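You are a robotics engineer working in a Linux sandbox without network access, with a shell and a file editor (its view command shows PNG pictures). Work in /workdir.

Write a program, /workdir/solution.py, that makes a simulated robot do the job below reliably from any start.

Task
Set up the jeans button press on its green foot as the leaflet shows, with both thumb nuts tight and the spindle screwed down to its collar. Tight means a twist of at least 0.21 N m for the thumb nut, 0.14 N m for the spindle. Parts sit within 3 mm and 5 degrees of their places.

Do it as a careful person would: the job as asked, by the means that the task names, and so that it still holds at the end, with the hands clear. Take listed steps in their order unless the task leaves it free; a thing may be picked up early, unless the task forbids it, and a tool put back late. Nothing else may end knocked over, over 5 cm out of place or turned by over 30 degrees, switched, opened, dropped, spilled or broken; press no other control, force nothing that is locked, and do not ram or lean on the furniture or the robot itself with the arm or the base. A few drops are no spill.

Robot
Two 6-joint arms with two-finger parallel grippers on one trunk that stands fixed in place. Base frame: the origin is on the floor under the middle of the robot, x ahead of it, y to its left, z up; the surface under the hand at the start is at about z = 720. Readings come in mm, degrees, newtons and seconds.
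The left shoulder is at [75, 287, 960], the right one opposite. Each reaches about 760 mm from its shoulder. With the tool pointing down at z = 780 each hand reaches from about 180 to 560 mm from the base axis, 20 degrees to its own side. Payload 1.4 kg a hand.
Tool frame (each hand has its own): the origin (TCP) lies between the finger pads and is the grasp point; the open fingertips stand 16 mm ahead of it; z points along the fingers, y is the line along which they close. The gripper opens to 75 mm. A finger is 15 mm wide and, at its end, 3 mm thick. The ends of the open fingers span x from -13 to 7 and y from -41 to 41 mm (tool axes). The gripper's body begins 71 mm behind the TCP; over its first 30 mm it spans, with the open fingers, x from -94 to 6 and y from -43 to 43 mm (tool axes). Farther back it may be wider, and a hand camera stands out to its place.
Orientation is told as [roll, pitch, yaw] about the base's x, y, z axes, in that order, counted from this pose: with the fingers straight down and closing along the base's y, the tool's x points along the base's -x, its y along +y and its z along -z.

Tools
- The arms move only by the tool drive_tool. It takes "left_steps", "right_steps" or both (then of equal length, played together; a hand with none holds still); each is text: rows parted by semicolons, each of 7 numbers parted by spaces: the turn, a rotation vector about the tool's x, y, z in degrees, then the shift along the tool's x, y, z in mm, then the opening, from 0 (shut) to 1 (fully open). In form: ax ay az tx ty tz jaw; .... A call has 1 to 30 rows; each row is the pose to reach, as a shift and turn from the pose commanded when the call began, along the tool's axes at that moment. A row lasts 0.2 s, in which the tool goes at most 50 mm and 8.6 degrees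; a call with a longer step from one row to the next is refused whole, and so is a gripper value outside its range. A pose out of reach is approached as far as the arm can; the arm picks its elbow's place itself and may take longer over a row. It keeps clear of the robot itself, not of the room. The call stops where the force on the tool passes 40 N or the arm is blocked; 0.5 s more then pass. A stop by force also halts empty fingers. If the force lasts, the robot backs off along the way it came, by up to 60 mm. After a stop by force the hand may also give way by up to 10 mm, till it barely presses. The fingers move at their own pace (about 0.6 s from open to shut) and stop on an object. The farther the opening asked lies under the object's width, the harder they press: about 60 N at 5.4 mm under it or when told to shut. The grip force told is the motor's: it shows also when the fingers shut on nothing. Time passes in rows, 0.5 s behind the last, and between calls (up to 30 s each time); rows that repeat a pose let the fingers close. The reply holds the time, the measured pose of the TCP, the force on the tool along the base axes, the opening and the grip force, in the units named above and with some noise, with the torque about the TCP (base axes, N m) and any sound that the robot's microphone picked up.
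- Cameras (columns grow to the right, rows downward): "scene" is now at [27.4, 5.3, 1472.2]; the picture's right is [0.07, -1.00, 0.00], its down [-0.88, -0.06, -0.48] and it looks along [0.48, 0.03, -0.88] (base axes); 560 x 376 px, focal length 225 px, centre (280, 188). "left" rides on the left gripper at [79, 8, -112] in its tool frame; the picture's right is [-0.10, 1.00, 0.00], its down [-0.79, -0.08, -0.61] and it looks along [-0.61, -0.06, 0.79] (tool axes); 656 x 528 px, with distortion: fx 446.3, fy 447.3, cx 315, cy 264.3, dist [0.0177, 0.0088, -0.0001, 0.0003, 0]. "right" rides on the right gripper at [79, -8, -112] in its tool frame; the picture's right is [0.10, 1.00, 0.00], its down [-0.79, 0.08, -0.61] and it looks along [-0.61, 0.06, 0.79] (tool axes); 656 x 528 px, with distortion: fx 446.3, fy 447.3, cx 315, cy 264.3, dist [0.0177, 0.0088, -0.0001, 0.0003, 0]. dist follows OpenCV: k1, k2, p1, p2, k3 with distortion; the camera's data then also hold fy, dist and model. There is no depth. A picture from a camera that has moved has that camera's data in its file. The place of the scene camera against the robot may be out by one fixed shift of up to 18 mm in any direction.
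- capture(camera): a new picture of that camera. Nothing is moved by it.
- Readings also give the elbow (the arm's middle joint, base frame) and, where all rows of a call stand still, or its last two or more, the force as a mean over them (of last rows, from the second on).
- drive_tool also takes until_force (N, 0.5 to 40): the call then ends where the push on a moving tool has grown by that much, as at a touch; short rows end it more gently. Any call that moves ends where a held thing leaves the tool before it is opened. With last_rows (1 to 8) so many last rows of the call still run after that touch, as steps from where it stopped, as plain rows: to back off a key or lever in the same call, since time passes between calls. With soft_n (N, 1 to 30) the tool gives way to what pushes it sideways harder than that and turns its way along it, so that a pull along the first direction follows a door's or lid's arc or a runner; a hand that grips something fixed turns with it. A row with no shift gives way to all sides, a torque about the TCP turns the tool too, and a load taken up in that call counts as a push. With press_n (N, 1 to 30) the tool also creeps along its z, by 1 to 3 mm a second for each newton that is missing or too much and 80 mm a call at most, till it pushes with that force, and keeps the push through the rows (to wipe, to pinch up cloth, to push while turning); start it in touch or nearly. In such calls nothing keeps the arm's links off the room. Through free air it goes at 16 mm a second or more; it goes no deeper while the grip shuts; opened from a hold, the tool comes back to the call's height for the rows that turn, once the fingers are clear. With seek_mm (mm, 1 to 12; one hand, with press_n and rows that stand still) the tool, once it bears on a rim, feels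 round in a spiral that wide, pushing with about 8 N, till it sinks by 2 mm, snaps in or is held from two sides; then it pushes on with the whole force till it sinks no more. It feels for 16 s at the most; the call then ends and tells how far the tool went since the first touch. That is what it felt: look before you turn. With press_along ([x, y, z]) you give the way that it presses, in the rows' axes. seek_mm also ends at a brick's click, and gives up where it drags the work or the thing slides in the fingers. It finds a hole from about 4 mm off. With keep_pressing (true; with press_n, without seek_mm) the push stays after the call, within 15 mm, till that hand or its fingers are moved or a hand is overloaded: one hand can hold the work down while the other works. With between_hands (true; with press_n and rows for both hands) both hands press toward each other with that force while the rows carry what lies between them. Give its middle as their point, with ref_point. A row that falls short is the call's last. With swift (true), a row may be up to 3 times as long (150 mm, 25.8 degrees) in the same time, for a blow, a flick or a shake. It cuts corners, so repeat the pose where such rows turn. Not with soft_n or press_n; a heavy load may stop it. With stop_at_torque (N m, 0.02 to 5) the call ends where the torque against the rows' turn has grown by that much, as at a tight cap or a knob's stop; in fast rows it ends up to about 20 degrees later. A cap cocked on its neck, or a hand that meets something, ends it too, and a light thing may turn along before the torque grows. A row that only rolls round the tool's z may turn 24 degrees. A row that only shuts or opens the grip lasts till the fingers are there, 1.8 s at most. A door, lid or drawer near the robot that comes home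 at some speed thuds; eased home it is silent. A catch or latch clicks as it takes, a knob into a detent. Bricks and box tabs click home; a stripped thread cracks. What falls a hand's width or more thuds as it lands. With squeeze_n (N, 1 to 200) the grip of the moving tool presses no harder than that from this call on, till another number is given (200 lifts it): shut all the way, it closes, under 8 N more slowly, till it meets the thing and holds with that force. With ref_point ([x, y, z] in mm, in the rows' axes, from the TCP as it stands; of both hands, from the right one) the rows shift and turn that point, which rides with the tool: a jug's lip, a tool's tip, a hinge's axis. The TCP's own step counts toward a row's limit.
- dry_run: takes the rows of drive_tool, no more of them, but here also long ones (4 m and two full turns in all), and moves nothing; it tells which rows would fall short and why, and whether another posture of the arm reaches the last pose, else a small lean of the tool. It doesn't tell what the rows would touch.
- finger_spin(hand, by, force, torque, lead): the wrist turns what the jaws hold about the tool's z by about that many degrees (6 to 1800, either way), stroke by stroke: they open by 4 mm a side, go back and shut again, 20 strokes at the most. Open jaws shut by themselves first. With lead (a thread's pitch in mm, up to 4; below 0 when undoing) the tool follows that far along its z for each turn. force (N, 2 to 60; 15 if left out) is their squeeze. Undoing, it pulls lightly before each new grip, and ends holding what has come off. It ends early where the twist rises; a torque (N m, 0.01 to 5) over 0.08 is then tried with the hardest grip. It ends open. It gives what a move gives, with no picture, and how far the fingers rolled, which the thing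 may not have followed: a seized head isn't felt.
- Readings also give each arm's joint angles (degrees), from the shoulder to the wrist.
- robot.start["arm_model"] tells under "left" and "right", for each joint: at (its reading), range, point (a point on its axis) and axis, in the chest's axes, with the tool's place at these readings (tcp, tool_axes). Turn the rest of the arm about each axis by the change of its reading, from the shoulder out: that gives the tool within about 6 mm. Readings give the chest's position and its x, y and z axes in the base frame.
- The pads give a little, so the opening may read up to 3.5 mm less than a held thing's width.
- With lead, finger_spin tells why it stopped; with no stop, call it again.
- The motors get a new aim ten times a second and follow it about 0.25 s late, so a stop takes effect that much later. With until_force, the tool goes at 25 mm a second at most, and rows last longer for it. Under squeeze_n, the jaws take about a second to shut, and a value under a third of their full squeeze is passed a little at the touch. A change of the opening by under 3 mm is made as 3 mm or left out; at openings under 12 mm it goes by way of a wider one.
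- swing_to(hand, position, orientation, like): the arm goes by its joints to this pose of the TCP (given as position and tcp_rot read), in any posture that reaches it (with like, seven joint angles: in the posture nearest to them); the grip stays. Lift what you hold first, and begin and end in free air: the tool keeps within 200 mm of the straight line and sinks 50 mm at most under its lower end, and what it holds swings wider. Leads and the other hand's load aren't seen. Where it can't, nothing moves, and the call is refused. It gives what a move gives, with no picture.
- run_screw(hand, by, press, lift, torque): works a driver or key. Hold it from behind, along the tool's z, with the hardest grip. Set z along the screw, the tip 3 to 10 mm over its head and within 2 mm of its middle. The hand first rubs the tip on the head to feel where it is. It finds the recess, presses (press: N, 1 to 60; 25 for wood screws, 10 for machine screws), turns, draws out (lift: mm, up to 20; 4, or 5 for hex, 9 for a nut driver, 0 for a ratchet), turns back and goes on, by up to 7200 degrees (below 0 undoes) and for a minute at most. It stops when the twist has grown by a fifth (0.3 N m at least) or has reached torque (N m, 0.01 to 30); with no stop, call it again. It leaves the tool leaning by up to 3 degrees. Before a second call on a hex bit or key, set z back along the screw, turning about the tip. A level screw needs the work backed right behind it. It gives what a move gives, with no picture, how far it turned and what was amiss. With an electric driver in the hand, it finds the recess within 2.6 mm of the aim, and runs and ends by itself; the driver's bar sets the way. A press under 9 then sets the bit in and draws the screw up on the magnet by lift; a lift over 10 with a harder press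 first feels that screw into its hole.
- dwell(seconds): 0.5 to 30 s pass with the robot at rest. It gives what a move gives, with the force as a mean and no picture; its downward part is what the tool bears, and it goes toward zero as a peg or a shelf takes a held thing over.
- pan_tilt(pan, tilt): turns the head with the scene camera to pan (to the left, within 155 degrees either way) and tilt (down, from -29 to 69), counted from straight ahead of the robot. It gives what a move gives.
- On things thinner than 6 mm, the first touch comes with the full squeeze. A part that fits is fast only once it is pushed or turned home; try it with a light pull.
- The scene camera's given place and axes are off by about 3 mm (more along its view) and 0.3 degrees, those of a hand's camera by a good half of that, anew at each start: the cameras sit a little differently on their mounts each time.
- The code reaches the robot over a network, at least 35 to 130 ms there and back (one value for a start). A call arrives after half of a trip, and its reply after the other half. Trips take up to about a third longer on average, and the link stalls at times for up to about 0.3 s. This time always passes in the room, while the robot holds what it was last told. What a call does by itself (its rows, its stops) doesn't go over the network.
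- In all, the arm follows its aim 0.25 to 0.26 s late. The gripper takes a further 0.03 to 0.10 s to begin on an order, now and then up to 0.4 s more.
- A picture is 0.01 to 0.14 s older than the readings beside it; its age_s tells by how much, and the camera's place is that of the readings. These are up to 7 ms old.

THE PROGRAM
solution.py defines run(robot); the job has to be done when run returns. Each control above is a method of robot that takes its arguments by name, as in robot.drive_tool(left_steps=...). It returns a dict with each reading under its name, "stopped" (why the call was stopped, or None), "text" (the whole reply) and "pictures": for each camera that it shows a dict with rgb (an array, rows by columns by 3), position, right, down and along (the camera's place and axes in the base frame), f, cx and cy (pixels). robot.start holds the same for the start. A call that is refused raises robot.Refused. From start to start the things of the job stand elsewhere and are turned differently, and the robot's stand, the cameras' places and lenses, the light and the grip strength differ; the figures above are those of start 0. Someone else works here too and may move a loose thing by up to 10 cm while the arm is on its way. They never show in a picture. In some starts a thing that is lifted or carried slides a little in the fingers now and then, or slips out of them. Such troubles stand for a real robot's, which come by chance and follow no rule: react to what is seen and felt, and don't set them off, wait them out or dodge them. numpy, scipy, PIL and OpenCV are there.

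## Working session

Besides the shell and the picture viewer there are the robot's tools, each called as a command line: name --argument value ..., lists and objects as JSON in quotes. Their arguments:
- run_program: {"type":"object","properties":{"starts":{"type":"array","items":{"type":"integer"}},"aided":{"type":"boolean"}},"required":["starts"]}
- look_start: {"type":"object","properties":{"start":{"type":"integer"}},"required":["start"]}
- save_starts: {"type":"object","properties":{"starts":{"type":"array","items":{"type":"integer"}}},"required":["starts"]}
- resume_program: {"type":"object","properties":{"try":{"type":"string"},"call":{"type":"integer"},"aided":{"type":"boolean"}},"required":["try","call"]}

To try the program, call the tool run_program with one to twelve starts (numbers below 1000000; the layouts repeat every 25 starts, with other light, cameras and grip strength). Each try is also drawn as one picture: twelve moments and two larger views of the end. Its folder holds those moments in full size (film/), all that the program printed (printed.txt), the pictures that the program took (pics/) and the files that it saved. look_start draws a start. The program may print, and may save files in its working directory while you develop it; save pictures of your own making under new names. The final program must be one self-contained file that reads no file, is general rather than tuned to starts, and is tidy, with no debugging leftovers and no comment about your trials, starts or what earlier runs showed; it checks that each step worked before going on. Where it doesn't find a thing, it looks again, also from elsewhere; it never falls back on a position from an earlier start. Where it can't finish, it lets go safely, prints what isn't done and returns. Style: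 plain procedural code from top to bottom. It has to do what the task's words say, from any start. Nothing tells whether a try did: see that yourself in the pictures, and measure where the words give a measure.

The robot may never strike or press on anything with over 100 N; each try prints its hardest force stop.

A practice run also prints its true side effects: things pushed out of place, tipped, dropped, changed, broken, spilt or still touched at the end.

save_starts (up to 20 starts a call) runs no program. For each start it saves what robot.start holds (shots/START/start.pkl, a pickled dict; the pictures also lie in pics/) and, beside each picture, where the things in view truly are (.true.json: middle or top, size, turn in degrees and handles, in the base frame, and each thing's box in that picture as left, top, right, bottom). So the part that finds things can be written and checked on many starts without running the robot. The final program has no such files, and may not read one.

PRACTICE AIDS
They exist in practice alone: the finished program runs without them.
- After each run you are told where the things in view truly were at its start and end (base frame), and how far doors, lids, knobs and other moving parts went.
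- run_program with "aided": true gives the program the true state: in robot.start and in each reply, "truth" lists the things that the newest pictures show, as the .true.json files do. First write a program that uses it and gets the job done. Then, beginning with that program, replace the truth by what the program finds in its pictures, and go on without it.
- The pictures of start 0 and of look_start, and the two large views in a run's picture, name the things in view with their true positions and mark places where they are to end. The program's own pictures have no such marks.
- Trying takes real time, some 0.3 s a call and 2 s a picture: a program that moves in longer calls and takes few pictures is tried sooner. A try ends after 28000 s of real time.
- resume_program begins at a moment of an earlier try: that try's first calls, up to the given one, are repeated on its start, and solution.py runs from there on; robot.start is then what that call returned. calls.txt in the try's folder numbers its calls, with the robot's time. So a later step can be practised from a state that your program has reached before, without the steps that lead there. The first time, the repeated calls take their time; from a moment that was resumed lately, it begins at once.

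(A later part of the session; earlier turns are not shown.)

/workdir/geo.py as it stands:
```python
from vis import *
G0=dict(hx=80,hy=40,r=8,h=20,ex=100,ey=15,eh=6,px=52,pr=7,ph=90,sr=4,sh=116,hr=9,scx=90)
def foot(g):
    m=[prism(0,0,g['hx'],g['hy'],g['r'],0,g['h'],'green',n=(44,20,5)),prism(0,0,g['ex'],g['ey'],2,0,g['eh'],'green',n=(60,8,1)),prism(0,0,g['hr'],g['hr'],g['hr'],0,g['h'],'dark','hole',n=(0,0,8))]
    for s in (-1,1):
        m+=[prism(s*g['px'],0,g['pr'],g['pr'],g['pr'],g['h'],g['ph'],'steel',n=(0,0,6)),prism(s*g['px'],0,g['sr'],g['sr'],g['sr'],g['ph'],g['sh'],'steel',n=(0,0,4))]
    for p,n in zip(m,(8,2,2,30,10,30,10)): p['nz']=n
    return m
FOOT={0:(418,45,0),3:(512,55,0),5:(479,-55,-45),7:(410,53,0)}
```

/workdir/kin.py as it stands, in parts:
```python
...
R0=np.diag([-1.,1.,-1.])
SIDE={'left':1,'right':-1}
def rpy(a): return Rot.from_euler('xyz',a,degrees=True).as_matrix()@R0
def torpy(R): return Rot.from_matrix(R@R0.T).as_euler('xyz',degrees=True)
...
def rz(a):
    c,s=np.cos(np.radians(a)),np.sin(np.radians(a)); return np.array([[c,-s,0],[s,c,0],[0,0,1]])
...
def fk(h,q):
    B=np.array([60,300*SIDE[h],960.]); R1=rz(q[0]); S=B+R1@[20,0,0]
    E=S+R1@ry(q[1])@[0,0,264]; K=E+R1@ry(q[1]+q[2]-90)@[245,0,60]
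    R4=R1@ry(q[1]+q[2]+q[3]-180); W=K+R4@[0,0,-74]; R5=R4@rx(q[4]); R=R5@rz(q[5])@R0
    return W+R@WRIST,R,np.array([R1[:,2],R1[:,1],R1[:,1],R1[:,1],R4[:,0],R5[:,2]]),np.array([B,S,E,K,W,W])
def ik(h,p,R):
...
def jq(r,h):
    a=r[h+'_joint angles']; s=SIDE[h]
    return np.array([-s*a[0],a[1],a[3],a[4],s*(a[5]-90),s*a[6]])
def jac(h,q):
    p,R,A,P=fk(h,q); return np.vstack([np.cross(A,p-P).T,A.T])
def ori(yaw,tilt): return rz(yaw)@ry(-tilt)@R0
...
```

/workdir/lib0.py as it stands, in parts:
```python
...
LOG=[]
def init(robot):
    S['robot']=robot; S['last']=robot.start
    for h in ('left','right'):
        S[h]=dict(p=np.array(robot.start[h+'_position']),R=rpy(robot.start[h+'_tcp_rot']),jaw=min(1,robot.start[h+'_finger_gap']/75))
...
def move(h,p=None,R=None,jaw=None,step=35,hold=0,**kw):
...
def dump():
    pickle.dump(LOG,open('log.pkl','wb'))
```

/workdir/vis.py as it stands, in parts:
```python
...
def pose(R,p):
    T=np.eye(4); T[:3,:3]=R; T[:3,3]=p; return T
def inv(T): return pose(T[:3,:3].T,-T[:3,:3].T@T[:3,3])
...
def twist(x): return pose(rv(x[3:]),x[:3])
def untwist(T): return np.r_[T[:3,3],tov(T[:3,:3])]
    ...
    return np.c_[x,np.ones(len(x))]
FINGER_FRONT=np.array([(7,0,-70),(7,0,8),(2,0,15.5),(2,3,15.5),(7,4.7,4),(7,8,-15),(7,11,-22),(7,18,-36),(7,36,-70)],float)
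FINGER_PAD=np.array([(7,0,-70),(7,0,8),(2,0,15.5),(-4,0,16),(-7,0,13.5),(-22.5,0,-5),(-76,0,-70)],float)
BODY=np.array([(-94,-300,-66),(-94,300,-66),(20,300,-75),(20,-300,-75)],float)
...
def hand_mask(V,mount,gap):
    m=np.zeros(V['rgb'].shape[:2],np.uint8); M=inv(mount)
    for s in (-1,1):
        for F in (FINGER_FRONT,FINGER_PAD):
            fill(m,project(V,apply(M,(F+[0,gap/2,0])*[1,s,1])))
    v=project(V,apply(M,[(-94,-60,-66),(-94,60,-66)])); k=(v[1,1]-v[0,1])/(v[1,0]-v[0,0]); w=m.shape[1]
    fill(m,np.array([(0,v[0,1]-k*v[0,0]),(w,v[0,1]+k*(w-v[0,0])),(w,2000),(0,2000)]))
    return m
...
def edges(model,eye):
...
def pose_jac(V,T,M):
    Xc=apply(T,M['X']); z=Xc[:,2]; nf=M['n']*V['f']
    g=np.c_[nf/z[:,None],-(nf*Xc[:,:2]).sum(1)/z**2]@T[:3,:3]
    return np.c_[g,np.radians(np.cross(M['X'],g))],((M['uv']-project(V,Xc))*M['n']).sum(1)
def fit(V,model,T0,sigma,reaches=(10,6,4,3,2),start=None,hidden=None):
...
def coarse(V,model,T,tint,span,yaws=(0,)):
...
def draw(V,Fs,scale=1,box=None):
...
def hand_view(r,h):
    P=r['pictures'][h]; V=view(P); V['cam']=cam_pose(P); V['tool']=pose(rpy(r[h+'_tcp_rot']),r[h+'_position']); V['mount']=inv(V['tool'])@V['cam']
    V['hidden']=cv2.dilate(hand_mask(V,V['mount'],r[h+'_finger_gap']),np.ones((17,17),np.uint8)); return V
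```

View /workdir/v/a.png

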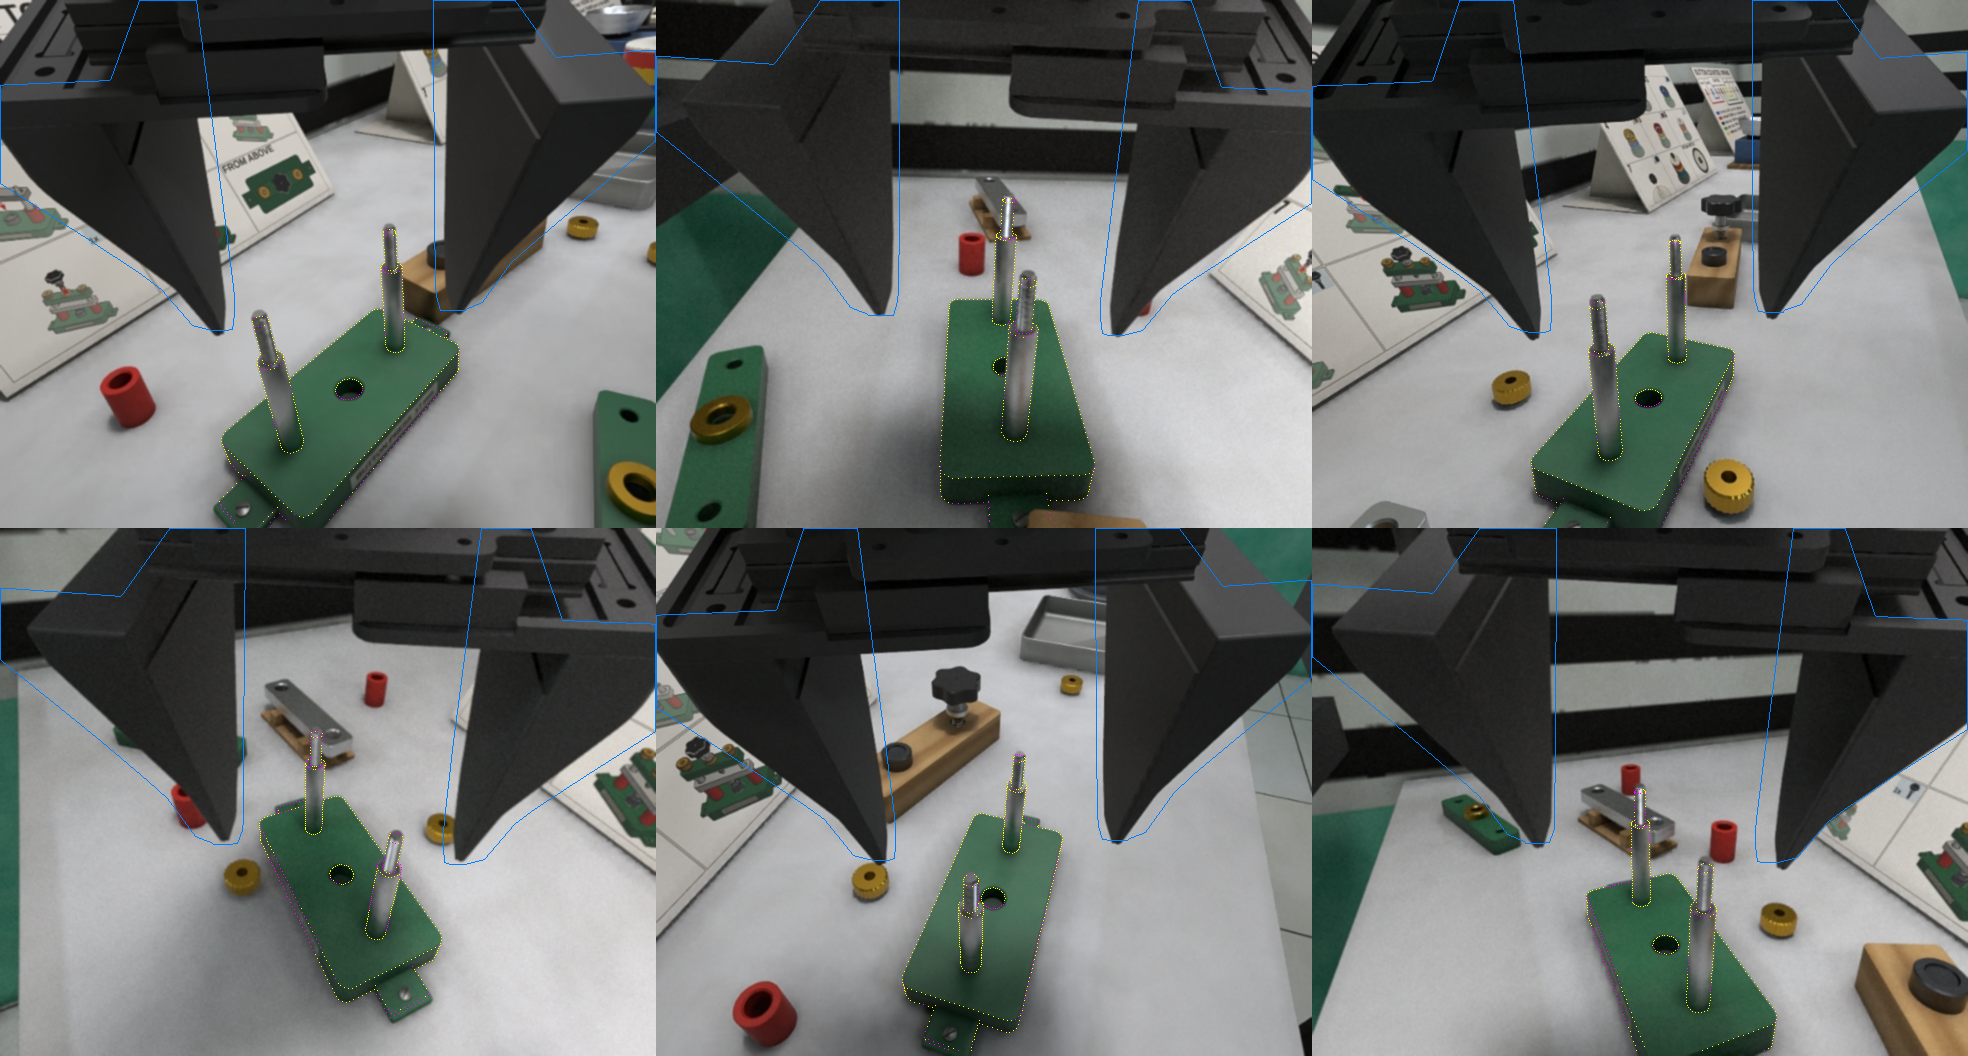

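```bash
cd /workdir; python3 - <<'EOF'
import re
s=open('vis.py').read()
s=s.replace("(7,0,8),(2,0,15.5),(2,3,15.5),(7,4.7,4)","(7,0,12),(4,0,16),(4,3,16),(7,3.5,12),(7,4.7,2)").replace("(7,0,8),(2,0,15.5),(-4,0,16)","(7,0,12),(4,0,16),(-4,0,16)")
s=s.replace("[(-94,-60,-66),(-94,60,-66)]","[(-35,-60,-48),(-35,60,-48)]")
open('vis.py','w').write(s)
EOF
cat >> geo.py <<'EOF'
def refine(make,g,keys,items,sigma,reaches=(3,2)):
    """items: list of [V,T]; one GN step on geometry g"""
    Hs=np.eye(len(keys))*1e-2; b=np.zeros(len(keys)); m=make(g); ms=[make({**g,k:g[k]+0.01}) for k in keys]; sh=[]
    for it in items:
        V=it[0]; F=fit(V,m,it[1],sigma,reaches,start=it[2] if len(it)>2 else None)
        if F is None: continue
        it[2:]=[F['T']]; M=F['M']; T=F['T']; J,e=pose_jac(V,T,M); eye=inv(T)[:3,3]; X0=edges(m,eye)[0][M['seen']]
        D=np.array([((edges(mk,eye)[0][M['seen']]-X0)/0.01*J[:,:3]).sum(1) for mk in ms]).T; D[np.abs(D)>30]=0
        w=M['w']/(1+(e/0.9)**2)**2; A=np.c_[J,D]; N=A.T@(A*w[:,None]); r=A.T@(w*e)
        pr=np.diag(1/np.square(np.array(sigma,float))); N[:6,:6]+=pr; r[:6]-=pr@untwist(inv(it[1])@T)
        S=np.linalg.solve(N[:6,:6],N[:6,6:]); Hs+=N[6:,6:]-N[6:,:6]@S; b+=r[6:]-S.T@r[:6]; sh.append((F['share'],F['rms']))
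    d=np.linalg.solve(Hs,b); g={**g,**{k:round(g[k]+x,2) for k,x in zip(keys,d)}}
    print(np.mean(sh,0).round(3),{k:float(g[k]) for k in keys}); return g
EOF
cat > t3.py <<'EOF'
from geo import *
items=[];g=G0
for s in (0,3,5,7):
  L=[(c,r) for t,c,r in pickle.load(open(f'runs/007_start{s}/log.pkl','rb')) if t=='foot']
  for h,r in L[::3]:
    V=hand_view(r,h); m=foot(G0); x,y,a=FOOT[s]
    T=inv(V['cam'])@pose(rz(a+90),[x,y,720]); sc,T=coarse(V,m,T,'green',80,(-6,0,6))
    F=fit(V,m,T,[30,30,30,8,8,8],(20,14,10,6,4,3,2))
    if F['share']>0.55: items.append([V,F['T']])
print(len(items))
for i in range(6): g=refine(foot,g,'hx hy r h ex ey eh pr ph sr sh hr'.split(),items,[30,30,30,8,8,8],(4,3))
EOF
python3 t3.py
```

```text
76
[0.763 0.407] {'hx': 79.87, 'hy': 39.89, 'r': 8.14, 'h': 20.89, 'ex': 100.18, 'ey': 15.18, 'eh': 6.46, 'pr': 6.96, 'ph': 90.6, 'sr': 3.94, 'sh': 116.68, 'hr': 9.1}
[0.786 0.37 ] {'hx': 79.82, 'hy': 39.84, 'r': 8.16, 'h': 21.08, 'ex': 100.49, 'ey': 15.36, 'eh': 6.28, 'pr': 6.95, 'ph': 90.73, 'sr': 3.92, 'sh': 116.94, 'hr': 9.15}
[0.795 0.364] {'hx': 79.8, 'hy': 39.83, 'r': 8.15, 'h': 21.12, 'ex': 100.89, 'ey': 15.45, 'eh': 6.12, 'pr': 6.94, 'ph': 90.74, 'sr': 3.91, 'sh': 117.05, 'hr': 9.19}
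[0.799 0.364] {'hx': 79.79, 'hy': 39.82, 'r': 8.14, 'h': 21.12, 'ex': 101.37, 'ey': 15.5, 'eh': 6.04, 'pr': 6.94, 'ph': 90.72, 'sr': 3.91, 'sh': 117.13, 'hr': 9.23}
[0.801 0.364] {'hx': 79.78, 'hy': 39.82, 'r': 8.14, 'h': 21.11, 'ex': 101.75, 'ey': 15.52, 'eh': 6.04, 'pr': 6.94, 'ph': 90.7, 'sr': 3.91, 'sh': 117.21, 'hr': 9.26}
[0.805 0.367] {'hx': 79.78, 'hy': 39.82, 'r': 8.15, 'h': 21.11, 'ex': 102.07, 'ey': 15.52, 'eh': 6.08, 'pr': 6.94, 'ph': 90.69, 'sr': 3.91, 'sh': 117.29, 'hr': 9.28}
```

```bash
cd /workdir; sed -i 's/^G0=.*/G0=dict(hx=79.8,hy=39.8,r=8.1,h=21.5,ex=104,ey=15.7,eh=6,px=52,pr=6.95,ph=91.3,sr=3.9,sh=118,hr=9.3)/' geo.py; cat >> t3.py <<'EOF'
ims=[]
for it in (items[4],items[13],items[25],items[70]):
    V=it[0]; F=fit(V,foot(g),it[2],[30,30,30,8,8,8],(3,2)); ims.append(draw(V,[F],2,(110,0,530,290)))
cv2.imwrite('v/a.png',np.vstack([np.hstack(ims[:2]),np.hstack(ims[2:])]))
EOF
python3 t3.py
```

```text
76
[0.821 0.369] {'hx': 79.81, 'hy': 39.82, 'r': 8.11, 'h': 21.21, 'ex': 103.77, 'ey': 15.65, 'eh': 5.73, 'pr': 6.94, 'ph': 90.89, 'sr': 3.91, 'sh': 117.66, 'hr': 9.32}
[0.824 0.36 ] {'hx': 79.81, 'hy': 39.83, 'r': 8.13, 'h': 21.13, 'ex': 103.68, 'ey': 15.63, 'eh': 5.69, 'pr': 6.94, 'ph': 90.72, 'sr': 3.91, 'sh': 117.54, 'hr': 9.34}
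[0.824 0.36 ] {'hx': 79.81, 'hy': 39.84, 'r': 8.14, 'h': 21.1, 'ex': 103.65, 'ey': 15.62, 'eh': 5.69, 'pr': 6.94, 'ph': 90.65, 'sr': 3.91, 'sh': 117.53, 'hr': 9.36}
[0.825 0.36 ] {'hx': 79.8, 'hy': 39.84, 'r': 8.15, 'h': 21.09, 'ex': 103.63, 'ey': 15.62, 'eh': 5.7, 'pr': 6.94, 'ph': 90.62, 'sr': 3.91, 'sh': 117.56, 'hr': 9.37}
[0.824 0.36 ] {'hx': 79.8, 'hy': 39.84, 'r': 8.15, 'h': 21.09, 'ex': 103.62, 'ey': 15.62, 'eh': 5.7, 'pr': 6.94, 'ph': 90.61, 'sr': 3.91, 'sh': 117.61, 'hr': 9.38}
[0.824 0.36 ] {'hx': 79.8, 'hy': 39.84, 'r': 8.15, 'h': 21.09, 'ex': 103.62, 'ey': 15.61, 'eh': 5.7, 'pr': 6.94, 'ph': 90.6, 'sr': 3.91, 'sh': 117.68, 'hr': 9.39}
```

View /workdir/v/a.png

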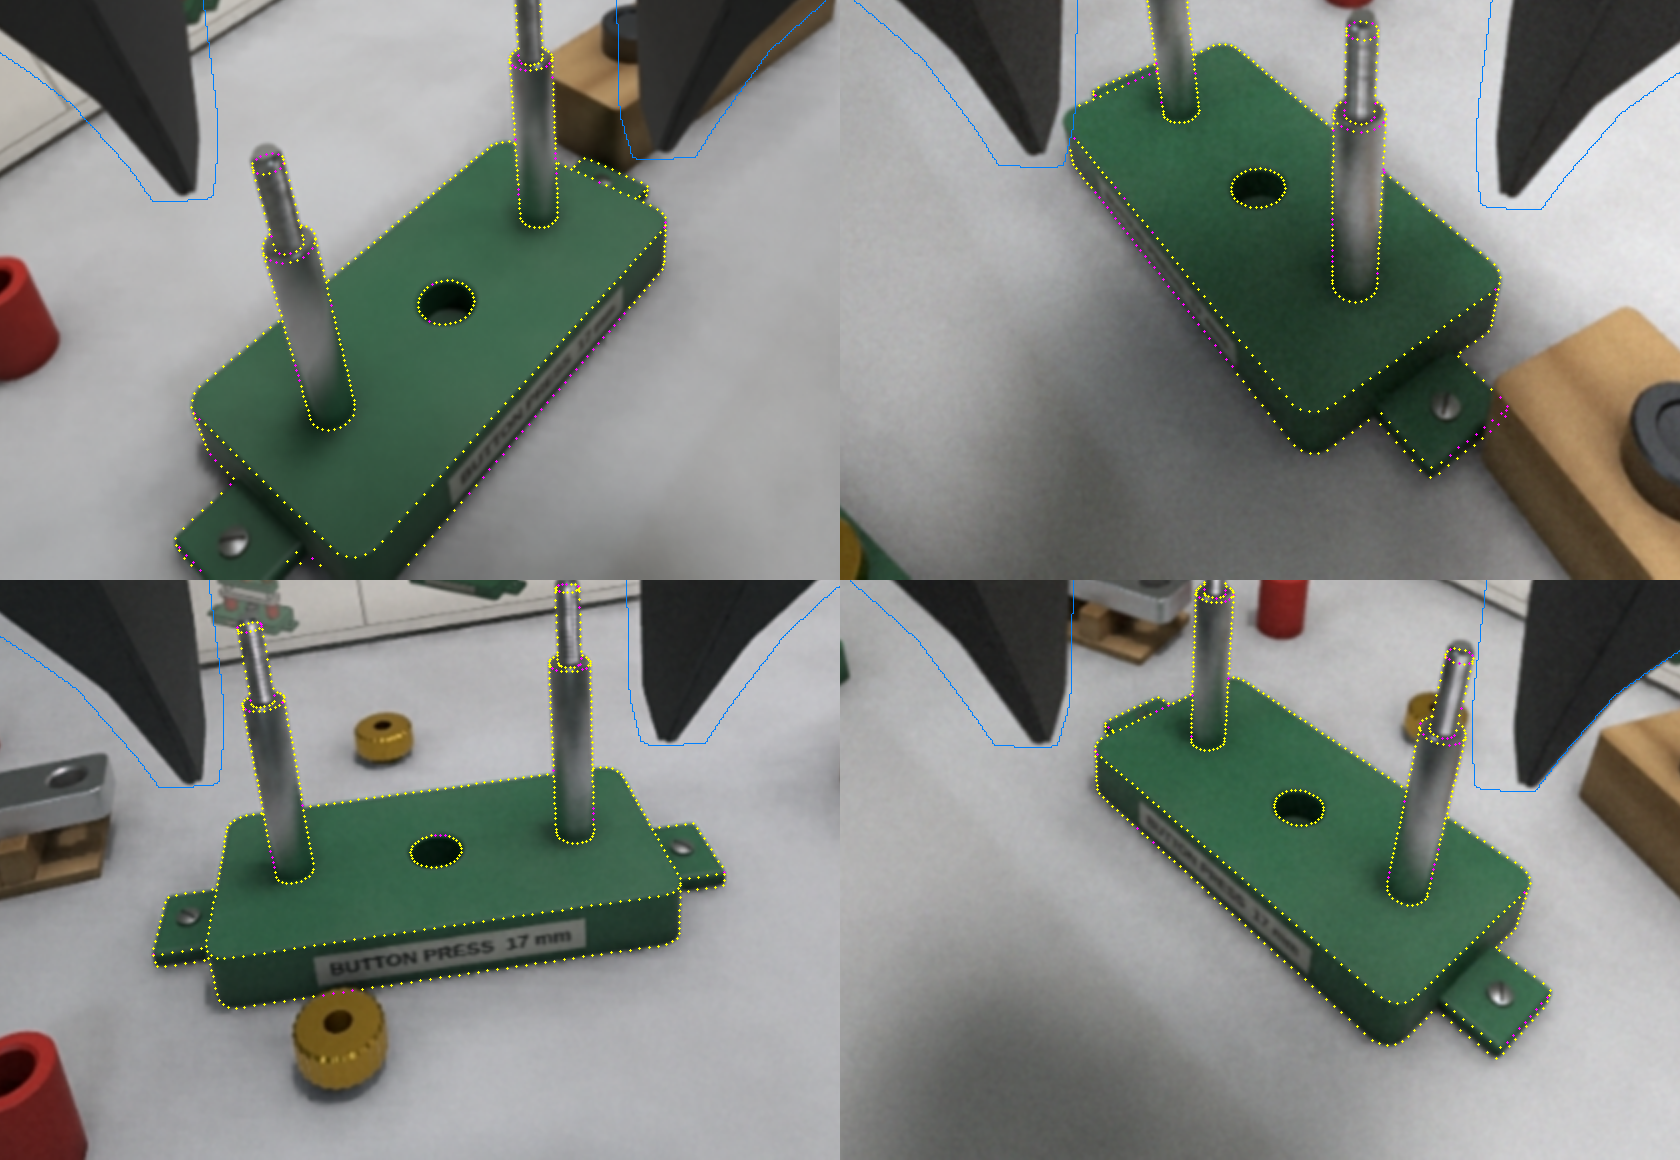

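```bash
cd /workdir; sed -i 's/^G0=.*/G0=dict(hx=79.8,hy=39.84,r=8.15,h=21.7,ex=103.6,ey=15.6,eh=6.3,px=52,pr=6.94,ph=91.2,sr=3.9,sh=119.6,hr=9.4)/; s/g\[.r.\],0,g/g["r"],0.6,g/; s/,2,0,g\[.eh.\]/,2,0.6,g["eh"]/' geo.py
cat > t4.py <<'EOF'
from geo import *
D={}
for s in (0,3,5,7):
  L=[(c,r) for t,c,r in pickle.load(open(f'runs/007_start{s}/log.pkl','rb')) if t=='foot']
  for h,r in L:
    V=hand_view(r,h); m=foot(G0); x,y,a=FOOT[s]
    T=inv(V['cam'])@pose(rz(a+90),[x,y,720]); sc,T=coarse(V,m,T,'green',80,(-6,0,6))
    F=fit(V,m,T,[30,30,30,8,8,8],(20,14,10,6,4,3,2))
    D.setdefault((s,h),[]).append(dict(T=F['T'],info=F['info'],share=F['share'],cam=V['cam'],mount=V['mount'],tool=V['tool'],q=jq(r,h),cmd=r['cmd'],F=r[h+'_wrist_force'],Tq=r[h+'_torque']))
for k,v in D.items(): print(k,np.round(np.sort([x['share'] for x in v])[:6],2),np.std([untwist(inv(v[0]['mount'])@x['mount']) for x in v],0).round(2),np.median([np.sqrt(np.diag(np.linalg.inv(x['info'])))*.4 for x in v],0).round(2))
pickle.dump(D,open('footfits.pkl','wb'))
EOF
python3 t4.py
cat > t5.py <<'EOF'
from geo import *
from scipy.optimize import least_squares
np.set_printoptions(precision=2,suppress=True,linewidth=200)
D=pickle.load(open('footfits.pkl','rb'))
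def gtorque(h,q):
    p,R,A,P=fk(h,q)
    pts=[(P[1]+P[2])/2,(P[2]+P[3])/2,P[3],P[4],P[4]+R@[0,0,70],p+R@[79,0,-112]]; ms=[1.3,1.0,0.45,0.4,0.65,0.08]; first=[1,2,3,4,5,5]
    t=np.zeros(6)
    for x,m,f in zip(pts,ms,first):
        for j in range(f+1): t[j]+=A[j]@np.cross(x-P[j],[0,0,-9.81*m])/1000
    return t
for mode in ('off','off+sag','off+sag+play'):
  print(mode)
  for s in (0,3,5,7):
    V={h:[x for x in D[(s,h)] if x['share']>0.6] for h in SIDE}
    for h in SIDE:
        M=V[h][0]['mount']@twist(np.mean([untwist(inv(V[h][0]['mount'])@x['mount']) for x in V[h]],0))
        for x in V[h]:
            t=x['cam']@inv(M); x['M']=M; x['qq']=ik(h,t[:3,3],t[:3,:3]); x['g']=gtorque(h,x['qq']); x['lag']=ik(h,*x['cmd'])-x['qq']
    def res(z,out=False):
        x0,y0,a=FOOT[s]; Fo=pose(rz(a+90+z[2]),[x0+z[0],y0+z[1],720]); R=[]
        for i,h in enumerate(SIDE):
            w=z[3+i*24:27+i*24]
            for x in V[h]:
                q=x['qq']+w[:6]+w[6:12]*x['g']*('sag' in mode)+w[12:18]*np.sign(x['lag'])*('play' in mode)
                p,Rr,_,_=fk(h,q); C=pose(Rr,p)@x['M']@twist(w[18:24])
                R.append(untwist(inv(Fo)@C@x['T']))
        R=np.array(R)
        if out: return R
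        return np.r_[(R/[.5,.5,.5,.2,.2,.2]).ravel(),z[3:]/np.tile([3]*6+[1]*6+[1]*6+[2,2,2,.2,.2,.2],2)]
    z=least_squares(res,np.zeros(51),loss='soft_l1').x; R=res(z,1); n=len(V['left'])
    for i,h in enumerate(SIDE): print(s,h,'sd',(R[:n] if i==0 else R[n:]).std(0),*z[3+i*24:27+i*24].reshape(4,6)[[0,3] if mode=='off' else [0,1,3] if mode=='off+sag' else [1,2]],z[:3] if i==0 else '')
EOF
python3 t5.py
```

```text
(0, 'left') [0.71 0.75 0.75 0.76 0.77 0.77] [0.43 0.28 0.29 0.08 0.06 0.05] [0.06 0.06 0.1  0.05 0.04 0.03]
(0, 'right') [0.71 0.71 0.72 0.74 0.75 0.75] [0.3  0.25 0.32 0.06 0.05 0.06] [0.09 0.06 0.1  0.04 0.04 0.03]
(3, 'left') [0.79 0.79 0.8  0.81 0.81 0.82] [0.47 0.44 0.45 0.05 0.05 0.06] [0.07 0.07 0.1  0.04 0.04 0.03]
(3, 'right') [0.72 0.72 0.73 0.73 0.74 0.75] [0.42 0.72 0.41 0.13 0.1  0.08] [0.07 0.07 0.11 0.05 0.04 0.03]
(5, 'left') [0.67 0.72 0.77 0.77 0.81 0.82] [0.32 0.44 0.52 0.04 0.07 0.06] [0.05 0.08 0.1  0.05 0.03 0.04]
(5, 'right') [0.69 0.69 0.71 0.73 0.76 0.77] [0.22 0.3  0.35 0.05 0.04 0.04] [0.08 0.07 0.11 0.04 0.04 0.03]
(7, 'left') [0.77 0.77 0.79 0.79 0.79 0.8 ] [0.29 0.31 0.37 0.04 0.03 0.03] [0.09 0.05 0.11 0.04 0.04 0.03]
(7, 'right') [0.68 0.69 0.7  0.72 0.73 0.75] [0.25 0.22 0.19 0.05 0.04 0.05] [0.07 0.07 0.1  0.04 0.04 0.03]
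off
0 left sd [0.68 0.7  0.59 0.22 0.16 0.15] [ 1.17 -0.67  1.97  1.88  0.87  4.26] [-0.88  0.05 -1.04 -0.38  0.14  0.11] [-12.81  11.19   1.05]
0 right sd [0.55 0.64 0.56 0.15 0.16 0.15] [0.47 0.33 0.15 1.39 1.13 1.35] [ 1.04 -0.87 -0.53 -0.09 -0.1  -0.12] 
3 left sd [0.69 0.54 0.97 0.18 0.15 0.15] [-0.49 -0.46  0.86 -0.49 -1.49 -4.03] [ 0.46  1.45 -0.5  -0.18 -0.11 -0.08] [  0.77 -11.65  -1.07]
3 right sd [3.42 4.65 5.32 0.62 0.46 0.14] [-1.24  1.21 -1.59  4.22 -0.87 -0.73] [ 1.61 -2.71  0.34  0.05 -0.08 -0.1 ] 
5 left sd [0.64 0.34 0.83 0.16 0.13 0.14] [-0.39 -0.14  0.85 -1.37  1.59 -0.97] [ 0.29  2.65 -1.82  0.02 -0.01 -0.01] [-4.85  8.2   0.08]
5 right sd [0.37 1.05 0.32 0.13 0.12 0.16] [-0.25 -0.42  1.13 -1.75  0.8   1.7 ] [ 1.75  0.8  -0.82 -0.42 -0.07 -0.11] 
7 left sd [0.65 0.63 0.5  0.11 0.15 0.17] [-0.57 -0.22  0.61 -2.79 -0.17 -2.16] [-0.05  1.72 -2.78 -0.22  0.25  0.18] [14.1  -6.07 -0.5 ]
7 right sd [0.58 0.62 0.61 0.16 0.13 0.17] [-0.2  -0.05  0.54 -1.45 -0.9   0.4 ] [ 3.06  0.97  3.03 -0.2   0.01 -0.04] 
off+sag
0 left sd [0.6  0.64 0.51 0.17 0.15 0.15] [ 1.19 -0.99  2.63  2.37  0.88  4.22] [ 0.    0.04 -0.25  0.95 -0.04  0.23] [-0.65 -1.54  0.68 -0.36  0.14  0.1 ] [-12.03  11.12   1.04]
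0 right sd [0.57 0.63 0.54 0.13 0.14 0.15] [0.4  0.25 0.27 1.64 1.13 1.41] [ 0.    0.01 -0.09  0.4   0.5   0.23] [ 1.05 -1.82  0.29 -0.12 -0.1  -0.12] 
3 left sd [0.66 0.56 0.9  0.19 0.14 0.15] [-0.5  -1.    2.06 -0.46 -1.5  -4.05] [ 0.    0.04 -0.21  0.22  0.2   0.29] [ 0.35  0.86 -0.23 -0.18 -0.11 -0.07] [ -0.06 -11.45  -1.09]
3 right sd [3.33 4.56 5.09 0.62 0.45 0.15] [-1.14  0.71  5.49  4.26 -0.93 -0.86] [-0.    0.04 -1.35  0.88  0.14  0.3 ] [ 1.78 -4.    0.94  0.02 -0.07 -0.09] 
5 left sd [0.61 0.35 0.77 0.15 0.14 0.14] [-0.3  -0.73  1.02 -1.27  1.57 -1.02] [-0.    0.04 -0.05  0.55 -0.15 -0.06] [ 0.31  1.35 -0.91  0.02 -0.01 -0.01] [-4.52  9.06  0.12]
5 right sd [0.39 1.03 0.32 0.12 0.1  0.16] [-0.17 -0.41  0.62 -1.54  0.78  1.67] [-0.    0.01  0.02  0.44  0.13  0.2 ] [ 1.78  0.02 -0.1  -0.43 -0.08 -0.11] 
7 left sd [0.55 0.56 0.45 0.08 0.14 0.17] [-0.59 -1.03  1.45 -2.44 -0.12 -2.14] [-0.    0.06 -0.2   0.81 -0.26  0.17] [ 0.12 -0.01 -1.26 -0.21  0.24  0.16] [13.8  -5.85 -0.5 ]
7 right sd [0.56 0.59 0.6  0.16 0.12 0.17] [-0.16 -0.5   0.68 -1.23 -0.91  0.36] [ 0.    0.03 -0.07  0.64 -0.15  0.07] [ 3.06 -0.28  4.15 -0.19 -0.01 -0.06] 
off+sag+play
0 left sd [0.52 0.47 0.4  0.15 0.13 0.11] [ 0.    0.06 -0.05  0.84  0.47  0.19] [-0.08 -0.05 -0.   -0.06 -0.01 -0.04] [-11.63  11.83   1.09]
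0 right sd [0.42 0.44 0.34 0.11 0.11 0.11] [-0.    0.02  0.08  0.5   1.38  0.05] [-0.1  -0.07  0.01  0.02 -0.02 -0.07] 
3 left sd [0.39 0.55 0.63 0.13 0.09 0.1 ] [0.   0.05 0.18 0.56 0.3  0.04] [-0.15 -0.08 -0.06 -0.06 -0.12 -0.09] [  1.34 -13.33  -1.3 ]
3 right sd [3.19 4.54 5.02 0.6  0.44 0.1 ] [ 0.    0.06 -1.42  1.23  0.24  0.08] [-0.14 -0.1  -0.11  0.03 -0.08 -0.1 ] 
5 left sd [0.46 0.25 0.64 0.14 0.13 0.12] [ 0.    0.06  0.01  0.47  0.4  -0.08] [-0.06 -0.05  0.01 -0.01 -0.01 -0.04] [-4.    9.84  0.1 ]
5 right sd [0.37 0.85 0.3  0.09 0.09 0.12] [-0.   -0.    0.1   0.3   0.02  0.03] [-0.12 -0.04 -0.03 -0.04 -0.08 -0.07] 
7 left sd [0.49 0.4  0.43 0.07 0.1  0.09] [ 0.    0.05 -0.07  0.69 -0.1   0.05] [-0.11 -0.01  0.   -0.02 -0.05 -0.09] [15.4  -5.59 -0.44]
7 right sd [0.34 0.31 0.46 0.11 0.07 0.09] [-0.    0.02  0.03  0.46  0.13 -0.13] [-0.15 -0.07 -0.03 -0.   -0.11 -0.04] 
```

```bash
cd /workdir
python3 - <<'EOF'
from geo import *
np.set_printoptions(precision=2,suppress=True,linewidth=200)
D=pickle.load(open('footfits.pkl','rb'))
for k in [(0,'left'),(3,'right'),(7,'right')]:
    h=k[1]; prev=None; print(k)
    for x in D[k][:11]:
        qc=ik(h,*x['cmd']); lag=qc-x['q']; tau=jac(h,x['q']).T@np.r_[np.array(x['F'])/1000,x['Tq']]
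        print(x['q'].round(0),'step',(qc-prev).round(0) if prev is not None else '','lag',lag,'tau',tau); prev=qc
EOF
cat > e5.py <<'EOF'
def st(h,qc,hold=0,tag=''):
    p,R,_,_=fk(h,qc); r=move(h,p,R,hold=hold); r.pop('truth',None); r['qc']=qc.copy(); LOG.append((tag,h,r)); return r
def run(robot):
    init(robot); h='left'
    move('right',[270,-420,1010],R0)
    q0=ik(h,np.array([440,80,900.]),ori(-20,20)); p,R,_,_=fk(h,q0)
    robot.swing_to(hand=h,position=list(p),orientation=list(torpy(R))); S[h].update(p=p,R=R)
    st(h,q0,3,'init')
    q=q0.copy()
    for d in [0.2]*10+[-0.2]*16+[0.1]*22:
        q=q+d; st(h,q,0,'all')
    for k in range(3): st(h,q,4,'wait')
    for d in [3,-3,1.5,-1.5,-5,5]:
        q=q+d; st(h,q,0,'big'); st(h,q,0,'w');st(h,q,3,'w')
    dump()
EOF
cat kin.py lib0.py e5.py | sed 's/^    print(.cmd.*$/    pass/' > solution.py
```

```text
(0, 'left')
[-10.  11. 117.  36. -33. -71.] step  lag [ 0.41  0.65 -0.87  0.88 -0.5  -0.7 ] tau [-0.87  0.35  1.8   1.24 -0.3   0.31]
[-20.  29.  86.  59. -17. -80.] step [-10.  18. -30.  23.  17. -10.] lag [ 0.04  0.77 -0.52  0.65  0.54 -0.76] tau [-0.23  1.04  2.    1.26 -0.18  0.29]
[-26.  34.  72.  72. -12. -73.] step [ -6.   5. -14.  12.   6.   8.] lag [-0.13  0.78 -0.46  0.23  0.61  0.19] tau [-0.33  1.02  1.99  1.33 -0.26  0.17]
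[-20.   8. 119.  34. -18. -43.] step [  6. -28.  48. -38.  -8.  30.] lag [ 0.69 -0.59  0.35 -0.66 -0.77 -0.13] tau [-0.11 -0.22 -1.45 -1.05  0.   -0.18]
[-21.  23.  87.  63. -16. -50.] step [ -2.  17. -33.  30.   4.  -7.] lag [-0.11  0.88 -1.08  0.45  0.53 -0.39] tau [-0.21  1.2   2.89  1.95 -0.09  0.31]
[-32.  39.  77.  60.  -6. -22.] step [-11.  16. -10.  -3.  10.  28.] lag [-0.32  1.19 -1.68  0.72  0.81  0.47] tau [ 0.08  0.06  0.38  0.38  0.02 -0.05]
[-30.  38.  67.  72.  -9. -37.] step [  3.  -1.  -9.  12.  -4. -16.] lag [ 0.29  0.84 -1.02  0.44 -0.44 -0.66] tau [-0.29  1.38  3.21  2.47 -0.07  0.37]
[-32.  20.  90.  63.  -4.  10.] step [ -3. -20.  24. -11.   5.  47.] lag [-0.22 -0.76  0.44 -0.81  0.65  0.48] tau [ 0.58 -0.55 -2.6  -2.01  0.13 -0.07]
[-32.  33.  77.  67.  -4. -27.] step [  1.  15. -14.   6.   0. -37.] lag [ 0.26  0.8  -0.96  0.91  0.47 -0.48] tau [-0.19 -0.03 -0.12 -0.11 -0.24  0.1 ]
[-33.  14.  98.  53.  -3.  -3.] step [ -2. -21.  22. -16.   1.  25.] lag [-0.26 -1.    0.56 -0.72  0.28  0.48] tau [ 0.23 -0.78 -2.59 -1.8   0.01 -0.12]
[-42.  13. 114.  33.  11.  16.] step [-10.   1.  16. -20.  14.  19.] lag [-0.4   0.55  0.18 -0.32  0.58  0.68] tau [-0.02 -0.59 -1.26 -0.67 -0.01 -0.07]
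(3, 'right')
[ 46.  42.  63.  57. -16. -59.] step  lag [ 0.37  1.03 -0.96  0.85 -0.83 -0.7 ] tau [-0.65  1.14  3.08  2.66 -0.17  0.49]
[ 54.  54.  39.  76. -25. -70.] step [  7.  12. -25.  20.  -9. -11.] lag [ 0.18  1.29 -1.92  1.56 -0.9  -0.56] tau [-1.03  1.91  3.21  3.05 -0.12  0.61]
[ 51.  54.  47.  68. -25. -59.] step [ -3.  -2.   9. -10.   1.  12.] lag [-0.34 -0.52 -0.64 -0.01  0.32  0.44] tau [ 1.17 -1.54 -3.59 -3.5   0.36 -0.61]
[ 42.  50.  52.  62.  -9. -24.] step [-9. -4.  4. -5. 16. 34.] lag [-0.24 -0.4  -1.2   0.43  0.46  0.39] tau [ 0.06  1.84  2.61  1.94 -0.01  0.06]
[ 46.  57.  39.  72. -15. -43.] step [  4.   8. -13.  10.  -7. -19.] lag [ 0.16  0.99 -1.18  0.98 -0.37 -0.52] tau [-0.19  2.34  3.45  3.05 -0.06  0.43]
[ 46.  32.  81.  46. -11. -43.] step [ -1. -26.  44. -27.   5.   1.] lag [-0.22 -0.43  0.74 -0.18  0.6   0.42] tau [ 0.83 -1.04 -2.7  -1.95  0.24 -0.32]
[ 44.  42.  60.  66.  -9. -13.] step [ -1.  11. -23.  21.   2.  30.] lag [-0.32  1.2  -1.4   1.14  0.48  0.36] tau [-0.05  1.46  3.11  2.5   0.07 -0.01]
[ 38.  47.  58.  58.  -1. -12.] step [ -6.   6.  -2. -10.   8.   1.] lag [-0.19  1.16 -0.78 -0.53  0.65  0.14] tau [ 0.05 -0.33 -0.4  -0.21 -0.03 -0.01]
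[ 51.  34.  87.  43. -19. -31.] step [ 13. -15.  30. -16. -19. -20.] lag [ 0.   -0.94  0.23 -0.82 -0.51 -0.24] tau [ 0.28 -0.63 -2.   -1.44  0.16 -0.08]
[ 47.  32.  85.  43. -15. -22.] step [-4. -2. -3.  1.  6. 10.] lag [-0.3  -0.77 -0.55  0.07  0.41  0.59] tau [ 0.53 -0.46 -1.88 -1.47  0.11 -0.21]
[34. 55. 40. 72.  7.  4.] step [-14.  26. -48.  32.  22.  26.] lag [-0.2   2.73 -3.25  3.09  0.58  0.21] tau [ 0.67  0.88  1.34  1.17  0.12 -0.11]
(7, 'right')
[ 60.  42.  65.  69. -18. -95.] step  lag [ 0.03  1.45 -1.8   1.19 -0.38 -0.16] tau [0.02 1.12 2.38 1.9  0.01 0.42]
[ 58.  41.  63.  72. -17. -86.] step [-2. -4.  0.  2.  1. 10.] lag [-0.39 -1.59  0.09  0.08 -0.07  0.24] tau [0.08 0.97 1.1  0.55 0.   0.04]
[ 50.  39.  63.  71.  -8. -72.] step [-8. -1. -1.  0. 10. 14.] lag [-0.27 -0.88 -1.22  0.7   0.7   0.48] tau [ 0.    0.75  0.17 -0.32 -0.12 -0.09]
[ 53.  42.  68.  61. -16. -63.] step [  3.   5.   7. -11.  -9.   9.] lag [ 0.14  0.83  0.39 -0.44 -0.63  0.55] tau [-0.08 -1.33 -1.5  -0.73  0.04 -0.13]
[ 49.  53.  48.  76.  -8. -65.] step [ -5.  11. -20.  15.  10.  -3.] lag [-0.29  0.7  -0.08 -0.09  0.63 -0.19] tau [ 0.56  1.71  3.52  3.23 -0.01  0.55]
[ 50.  41.  59.  75.  -6. -67.] step [  2. -14.  12.  -2.   2.  -2.] lag [ 0.14 -1.06  1.12 -0.42  0.71 -0.37] tau [-0.25 -1.34 -3.09 -2.63 -0.03 -0.41]
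[ 44.  45.  63.  67.   2. -36.] step [-7.  6.  3. -8.  8. 32.] lag [-0.38  0.88  0.22 -0.44  0.67  0.58] tau [ 0.06  0.47  2.    1.92 -0.1   0.15]
[ 40.  54.  44.  75.   5. -24.] step [ -4.   9. -20.   9.   3.  12.] lag [-0.31  0.93 -0.68  0.64  0.65  0.41] tau [ 0.5   0.57  0.63  0.42  0.06 -0.09]
[ 44.  51.  52.  72.  -2. -50.] step [  5.  -6.   9.  -4.  -8. -28.] lag [ 0.25 -1.34  0.8  -0.35 -0.74 -0.42] tau [-0.33  0.04 -0.53 -0.69 -0.07 -0.02]
[ 50.  38.  78.  53.  -8. -21.] step [  5. -12.  26. -20.  -7.  30.] lag [ 0.31 -1.27  0.71 -0.56 -0.75  0.25] tau [ 0.13 -0.29 -1.63 -1.45  0.1  -0.13]
[ 45.  30.  82.  55.   0. -32.] step [ -5.  -7.   4.   4.   9. -12.] lag [-0.27 -0.91  0.02  0.67  0.52 -0.33] tau [-0.13 -0.79 -2.22 -1.67 -0.09 -0.11]
```

run_program --starts '[0]' --aided true

```text
start 0: the program ran to its end; ended at 69 s after 72 calls; force stops 0; side effects: none; picture: runs/008_start0/film.png
truly, at the start (base frame, mm): cup die middle [437.0, -98.0, 756.0], turned -97.0 degrees; punch plate middle [431.0, 342.0, 743.0], turned -79.0 degrees; bridge middle [257.0, 10.0, 733.0], turned 108.0 degrees; spring sleeve middle [541.0, 149.0, 738.0], turned 28.0 degrees; spring sleeve middle [396.0, 216.0, 738.0], turned -64.0 degrees; thumb nut middle [375.0, -266.0, 728.0], turned -21.0 degrees; thumb nut middle [299.0, -253.0, 728.0], turned 111.0 degrees; spindle middle [426.0, -183.0, 765.0], turned -97.0 degrees; die block middle [431.0, -143.0, 738.0], turned -97.0 degrees; scrap tray middle [417.0, -425.0, 737.0], turned -90.0 degrees; plate rest middle [431.0, 342.0, 731.0], turned -79.0 degrees
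truly, at the end (base frame, mm): cup die middle [437.0, -98.0, 756.0], turned -97.0 degrees; punch plate middle [431.0, 342.0, 743.0], turned -79.0 degrees; bridge middle [257.0, 10.0, 733.0], turned 108.0 degrees; spring sleeve middle [541.0, 149.0, 738.0], turned 28.0 degrees; spring sleeve middle [396.0, 216.0, 738.0], turned -64.0 degrees; thumb nut middle [375.0, -266.0, 728.0], turned -21.0 degrees; thumb nut middle [299.0, -253.0, 728.0], turned 111.0 degrees; spindle middle [426.0, -183.0, 765.0], turned -97.0 degrees; die block middle [431.0, -143.0, 738.0], turned -97.0 degrees; plate rest middle [431.0, 342.0, 731.0], turned -79.0 degrees; clamp nut middle [407.0, -650.0, 869.0], turned -90.0 degrees; scrap tray middle [417.0, -425.0, 737.0], turned -90.0 degrees; grader lid middle [407.0, -650.0, 844.0], turned -90.0 degrees; leaflet middle [752.0, 8.0, 853.0], turned -85.0 degrees; red sieve middle [407.0, -650.0, 822.0], turned -90.0 degrees; cracked sieve middle [407.0, -650.0, 801.0], turned -90.0 degrees
```

```bash
cd /workdir; python3 - <<'EOF'
from geo import *
try:
    import matplotlib; print(matplotlib.__version__)
except Exception as e: print(e)
np.set_printoptions(precision=2,suppress=True,linewidth=200)
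L=pickle.load(open('runs/008_start0/log.pkl','rb'))
q0=L[0][2]['qc']; print(q0)
for i,(t,h,r) in enumerate(L):
    q=ik(h,np.array(r[h+'_position']),rpy(r[h+'_tcp_rot']))
    if (t=='all' and i%2==0) or t in('init','big') or (t=='w' and i%3==0) or (t=='wait' and i==51): print(t,round((r['qc']-q0)[0],1),((q+jq(r,h))/2-q0),r[h+'_wrist_force'],r[h+'_torque'])
D=pickle.load(open('footfits.pkl','rb'))
for x in D[(3,'right')][:28:3]: print(x['q'].round(0),untwist(x['cam']@x['T'])[:3],round(x['share'],2))
EOF
```

```text
No module named 'matplotlib'
[-30.44  29.81  84.93  45.56   3.55   9.82]
init 0.0 [-0.09 -0.31  0.2   0.23 -0.44  0.29] [-4.5, 2.7, -0.5] [-0.06, 0.03, 0.02]
all 0.4 [ 0.21 -0.32  0.27  0.23 -0.14  0.29] [-1.1, 0.7, 0.2] [-0.1, -0.04, -0.1]
all 0.8 [0.53 0.38 0.35 0.91 0.35 0.47] [-3.6, 3.2, -0.7] [-0.1, -0.06, -0.06]
all 1.2 [0.83 0.48 0.65 0.95 0.68 0.58] [2.9, -2.8, 2.4] [0.0, 0.02, -0.02]
all 1.6 [1.21 0.96 1.11 1.33 1.15 1.22] [3.8, -2.9, 1.3] [-0.05, 0.04, -0.07]
all 2.0 [1.75 1.21 1.9  1.47 1.52 1.57] [-3.0, 0.1, 1.8] [0.0, -0.07, -0.06]
all 1.6 [1.62 1.31 1.82 1.67 1.57 1.7 ] [-2.8, 1.3, 0.0] [-0.01, 0.03, -0.04]
all 1.2 [1.36 1.23 1.84 1.36 1.44 1.5 ] [0.6, 1.0, 0.5] [0.02, 0.02, 0.07]
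all 0.8 [0.94 1.17 1.34 0.91 1.46 1.35] [-0.8, 1.4, -0.9] [0.07, 0.01, 0.03]
all 0.4 [0.45 1.2  0.81 0.76 1.07 0.98] [2.9, -1.9, -1.5] [-0.02, 0.05, 0.06]
all 0.0 [0.16 0.89 0.34 0.35 0.73 0.29] [2.4, -0.2, -0.9] [0.03, -0.03, 0.1]
all -0.4 [-0.29  0.7   0.17 -0.01  0.53  0.27] [0.0, 1.2, -2.6] [0.05, -0.02, 0.04]
all -0.8 [-0.55  0.25 -0.47 -0.4  -0.24 -0.35] [-2.7, 0.8, -2.8] [-0.02, -0.02, 0.06]
all -1.2 [-1.08 -0.28 -0.66 -0.73 -0.67 -0.74] [3.1, -2.4, -1.8] [0.06, 0.08, -0.02]
all -1.0 [-0.96 -0.36 -0.6  -1.07 -0.85 -0.82] [3.7, -3.5, -0.3] [0.06, 0.05, 0.03]
all -0.8 [-0.86 -0.33 -0.62 -0.98 -0.75 -0.82] [5.1, -3.4, 1.0] [0.07, 0.04, -0.02]
all -0.6 [-0.77 -0.33 -0.43 -0.75 -0.63 -0.75] [2.3, -2.5, 1.3] [0.02, 0.05, -0.02]
all -0.4 [-0.48 -0.31  0.05 -0.85 -0.71 -0.73] [-3.9, 1.8, -2.4] [0.0, -0.09, -0.06]
all -0.2 [-0.38 -0.34  0.11 -0.48 -0.56 -0.52] [-3.1, 1.7, -0.9] [-0.03, -0.01, 0.0]
all 0.0 [ 0.02 -0.34  0.18 -0.28 -0.54 -0.32] [0.7, -0.8, -0.1] [-0.03, -0.02, 0.0]
all 0.2 [-0.06 -0.27  0.15 -0.15 -0.18  0.11] [-0.1, 0.5, 0.1] [-0.07, -0.02, -0.09]
all 0.4 [ 0.22 -0.24  0.31  0.01 -0.25  0.18] [-2.4, 0.8, -0.2] [-0.01, -0.04, -0.03]
all 0.6 [ 0.26 -0.    0.38  0.53  0.05  0.37] [-2.8, 1.0, -0.6] [-0.06, -0.01, -0.03]
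all 0.8 [0.71 0.06 0.57 0.58 0.   0.52] [3.7, -2.9, 0.6] [-0.04, -0.06, 0.01]
all 1.0 [0.91 0.19 0.94 0.77 0.34 0.64] [0.9, -0.9, 2.4] [-0.02, 0.12, -0.01]
wait 1.0 [0.89 0.2  0.97 0.78 0.46 0.71] [0.3, 0.1, 1.0] [-0.05, 0.03, -0.05]
big 4.0 [3.76 3.09 3.37 3.52 3.06 3.48] [-4.2, 0.6, 3.1] [-0.02, -0.07, 0.01]
w 4.0 [3.76 3.08 3.36 3.53 3.06 3.48] [0.4, -0.6, 2.3] [-0.01, 0.03, -0.04]
big 1.0 [1.22 2.28 0.89 2.45 1.64 1.37] [-1.2, 1.0, -3.4] [0.04, -0.03, 0.01]
w 1.0 [1.22 2.19 0.83 2.45 1.66 1.32] [0.4, -0.7, -1.3] [0.08, 0.01, 0.05]
big 2.5 [2.31 2.27 1.72 2.6  2.16 1.9 ] [-2.0, 0.5, 0.1] [0.0, -0.07, 0.0]
w 2.5 [2.35 2.26 1.79 2.54 2.16 1.87] [0.9, -1.4, -0.1] [-0.02, 0.02, -0.03]
big 1.0 [1.33 1.9  1.58 1.31 1.53 1.39] [-1.5, 0.7, -1.4] [0.05, -0.02, 0.0]
w 1.0 [1.34 1.89 1.55 1.34 1.43 1.38] [2.2, -1.4, -0.7] [0.06, 0.01, 0.06]
big -4.0 [-3.55 -3.22 -3.84 -3.13 -3.55 -3.84] [5.3, -4.0, 0.4] [0.06, 0.05, 0.09]
w -4.0 [-3.55 -3.2  -3.88 -3.11 -3.49 -3.84] [1.2, -0.2, -1.5] [0.06, 0.02, 0.07]
big 1.0 [ 1.05  0.68 -0.07  0.89 -0.08  0.25] [1.5, -1.1, 2.3] [-0.02, 0.02, -0.09]
w 1.0 [ 1.11  0.67 -0.02  0.86 -0.04  0.19] [-0.1, -0.2, 0.7] [-0.06, 0.02, -0.05]
[ 46.  42.  63.  57. -16. -59.] [517.78  74.7  730.76] 0.93
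[ 42.  50.  52.  62.  -9. -24.] [522.5   74.35 733.58] 0.9
[ 44.  42.  60.  66.  -9. -13.] [520.28  73.64 729.83] 0.86
[ 47.  32.  85.  43. -15. -22.] [518.72  73.52 735.3 ] 0.89
[34. 46. 50. 68.  7.  0.] [525.8   70.73 734.06] 0.76
[34. 47. 65. 50.  7. 13.] [523.03  68.6  733.55] 0.78
[34. 51. 48. 65.  6.  3.] [524.69  71.   733.09] 0.72
[36. 60. 37. 68. 10. 62.] [522.19  71.88 731.51] 0.83
[34. 50. 53. 61.  8. 42.] [521.74  72.61 731.19] 0.75
[32. 54. 48. 61. 17. 52.] [522.5   71.68 732.19] 0.8
```

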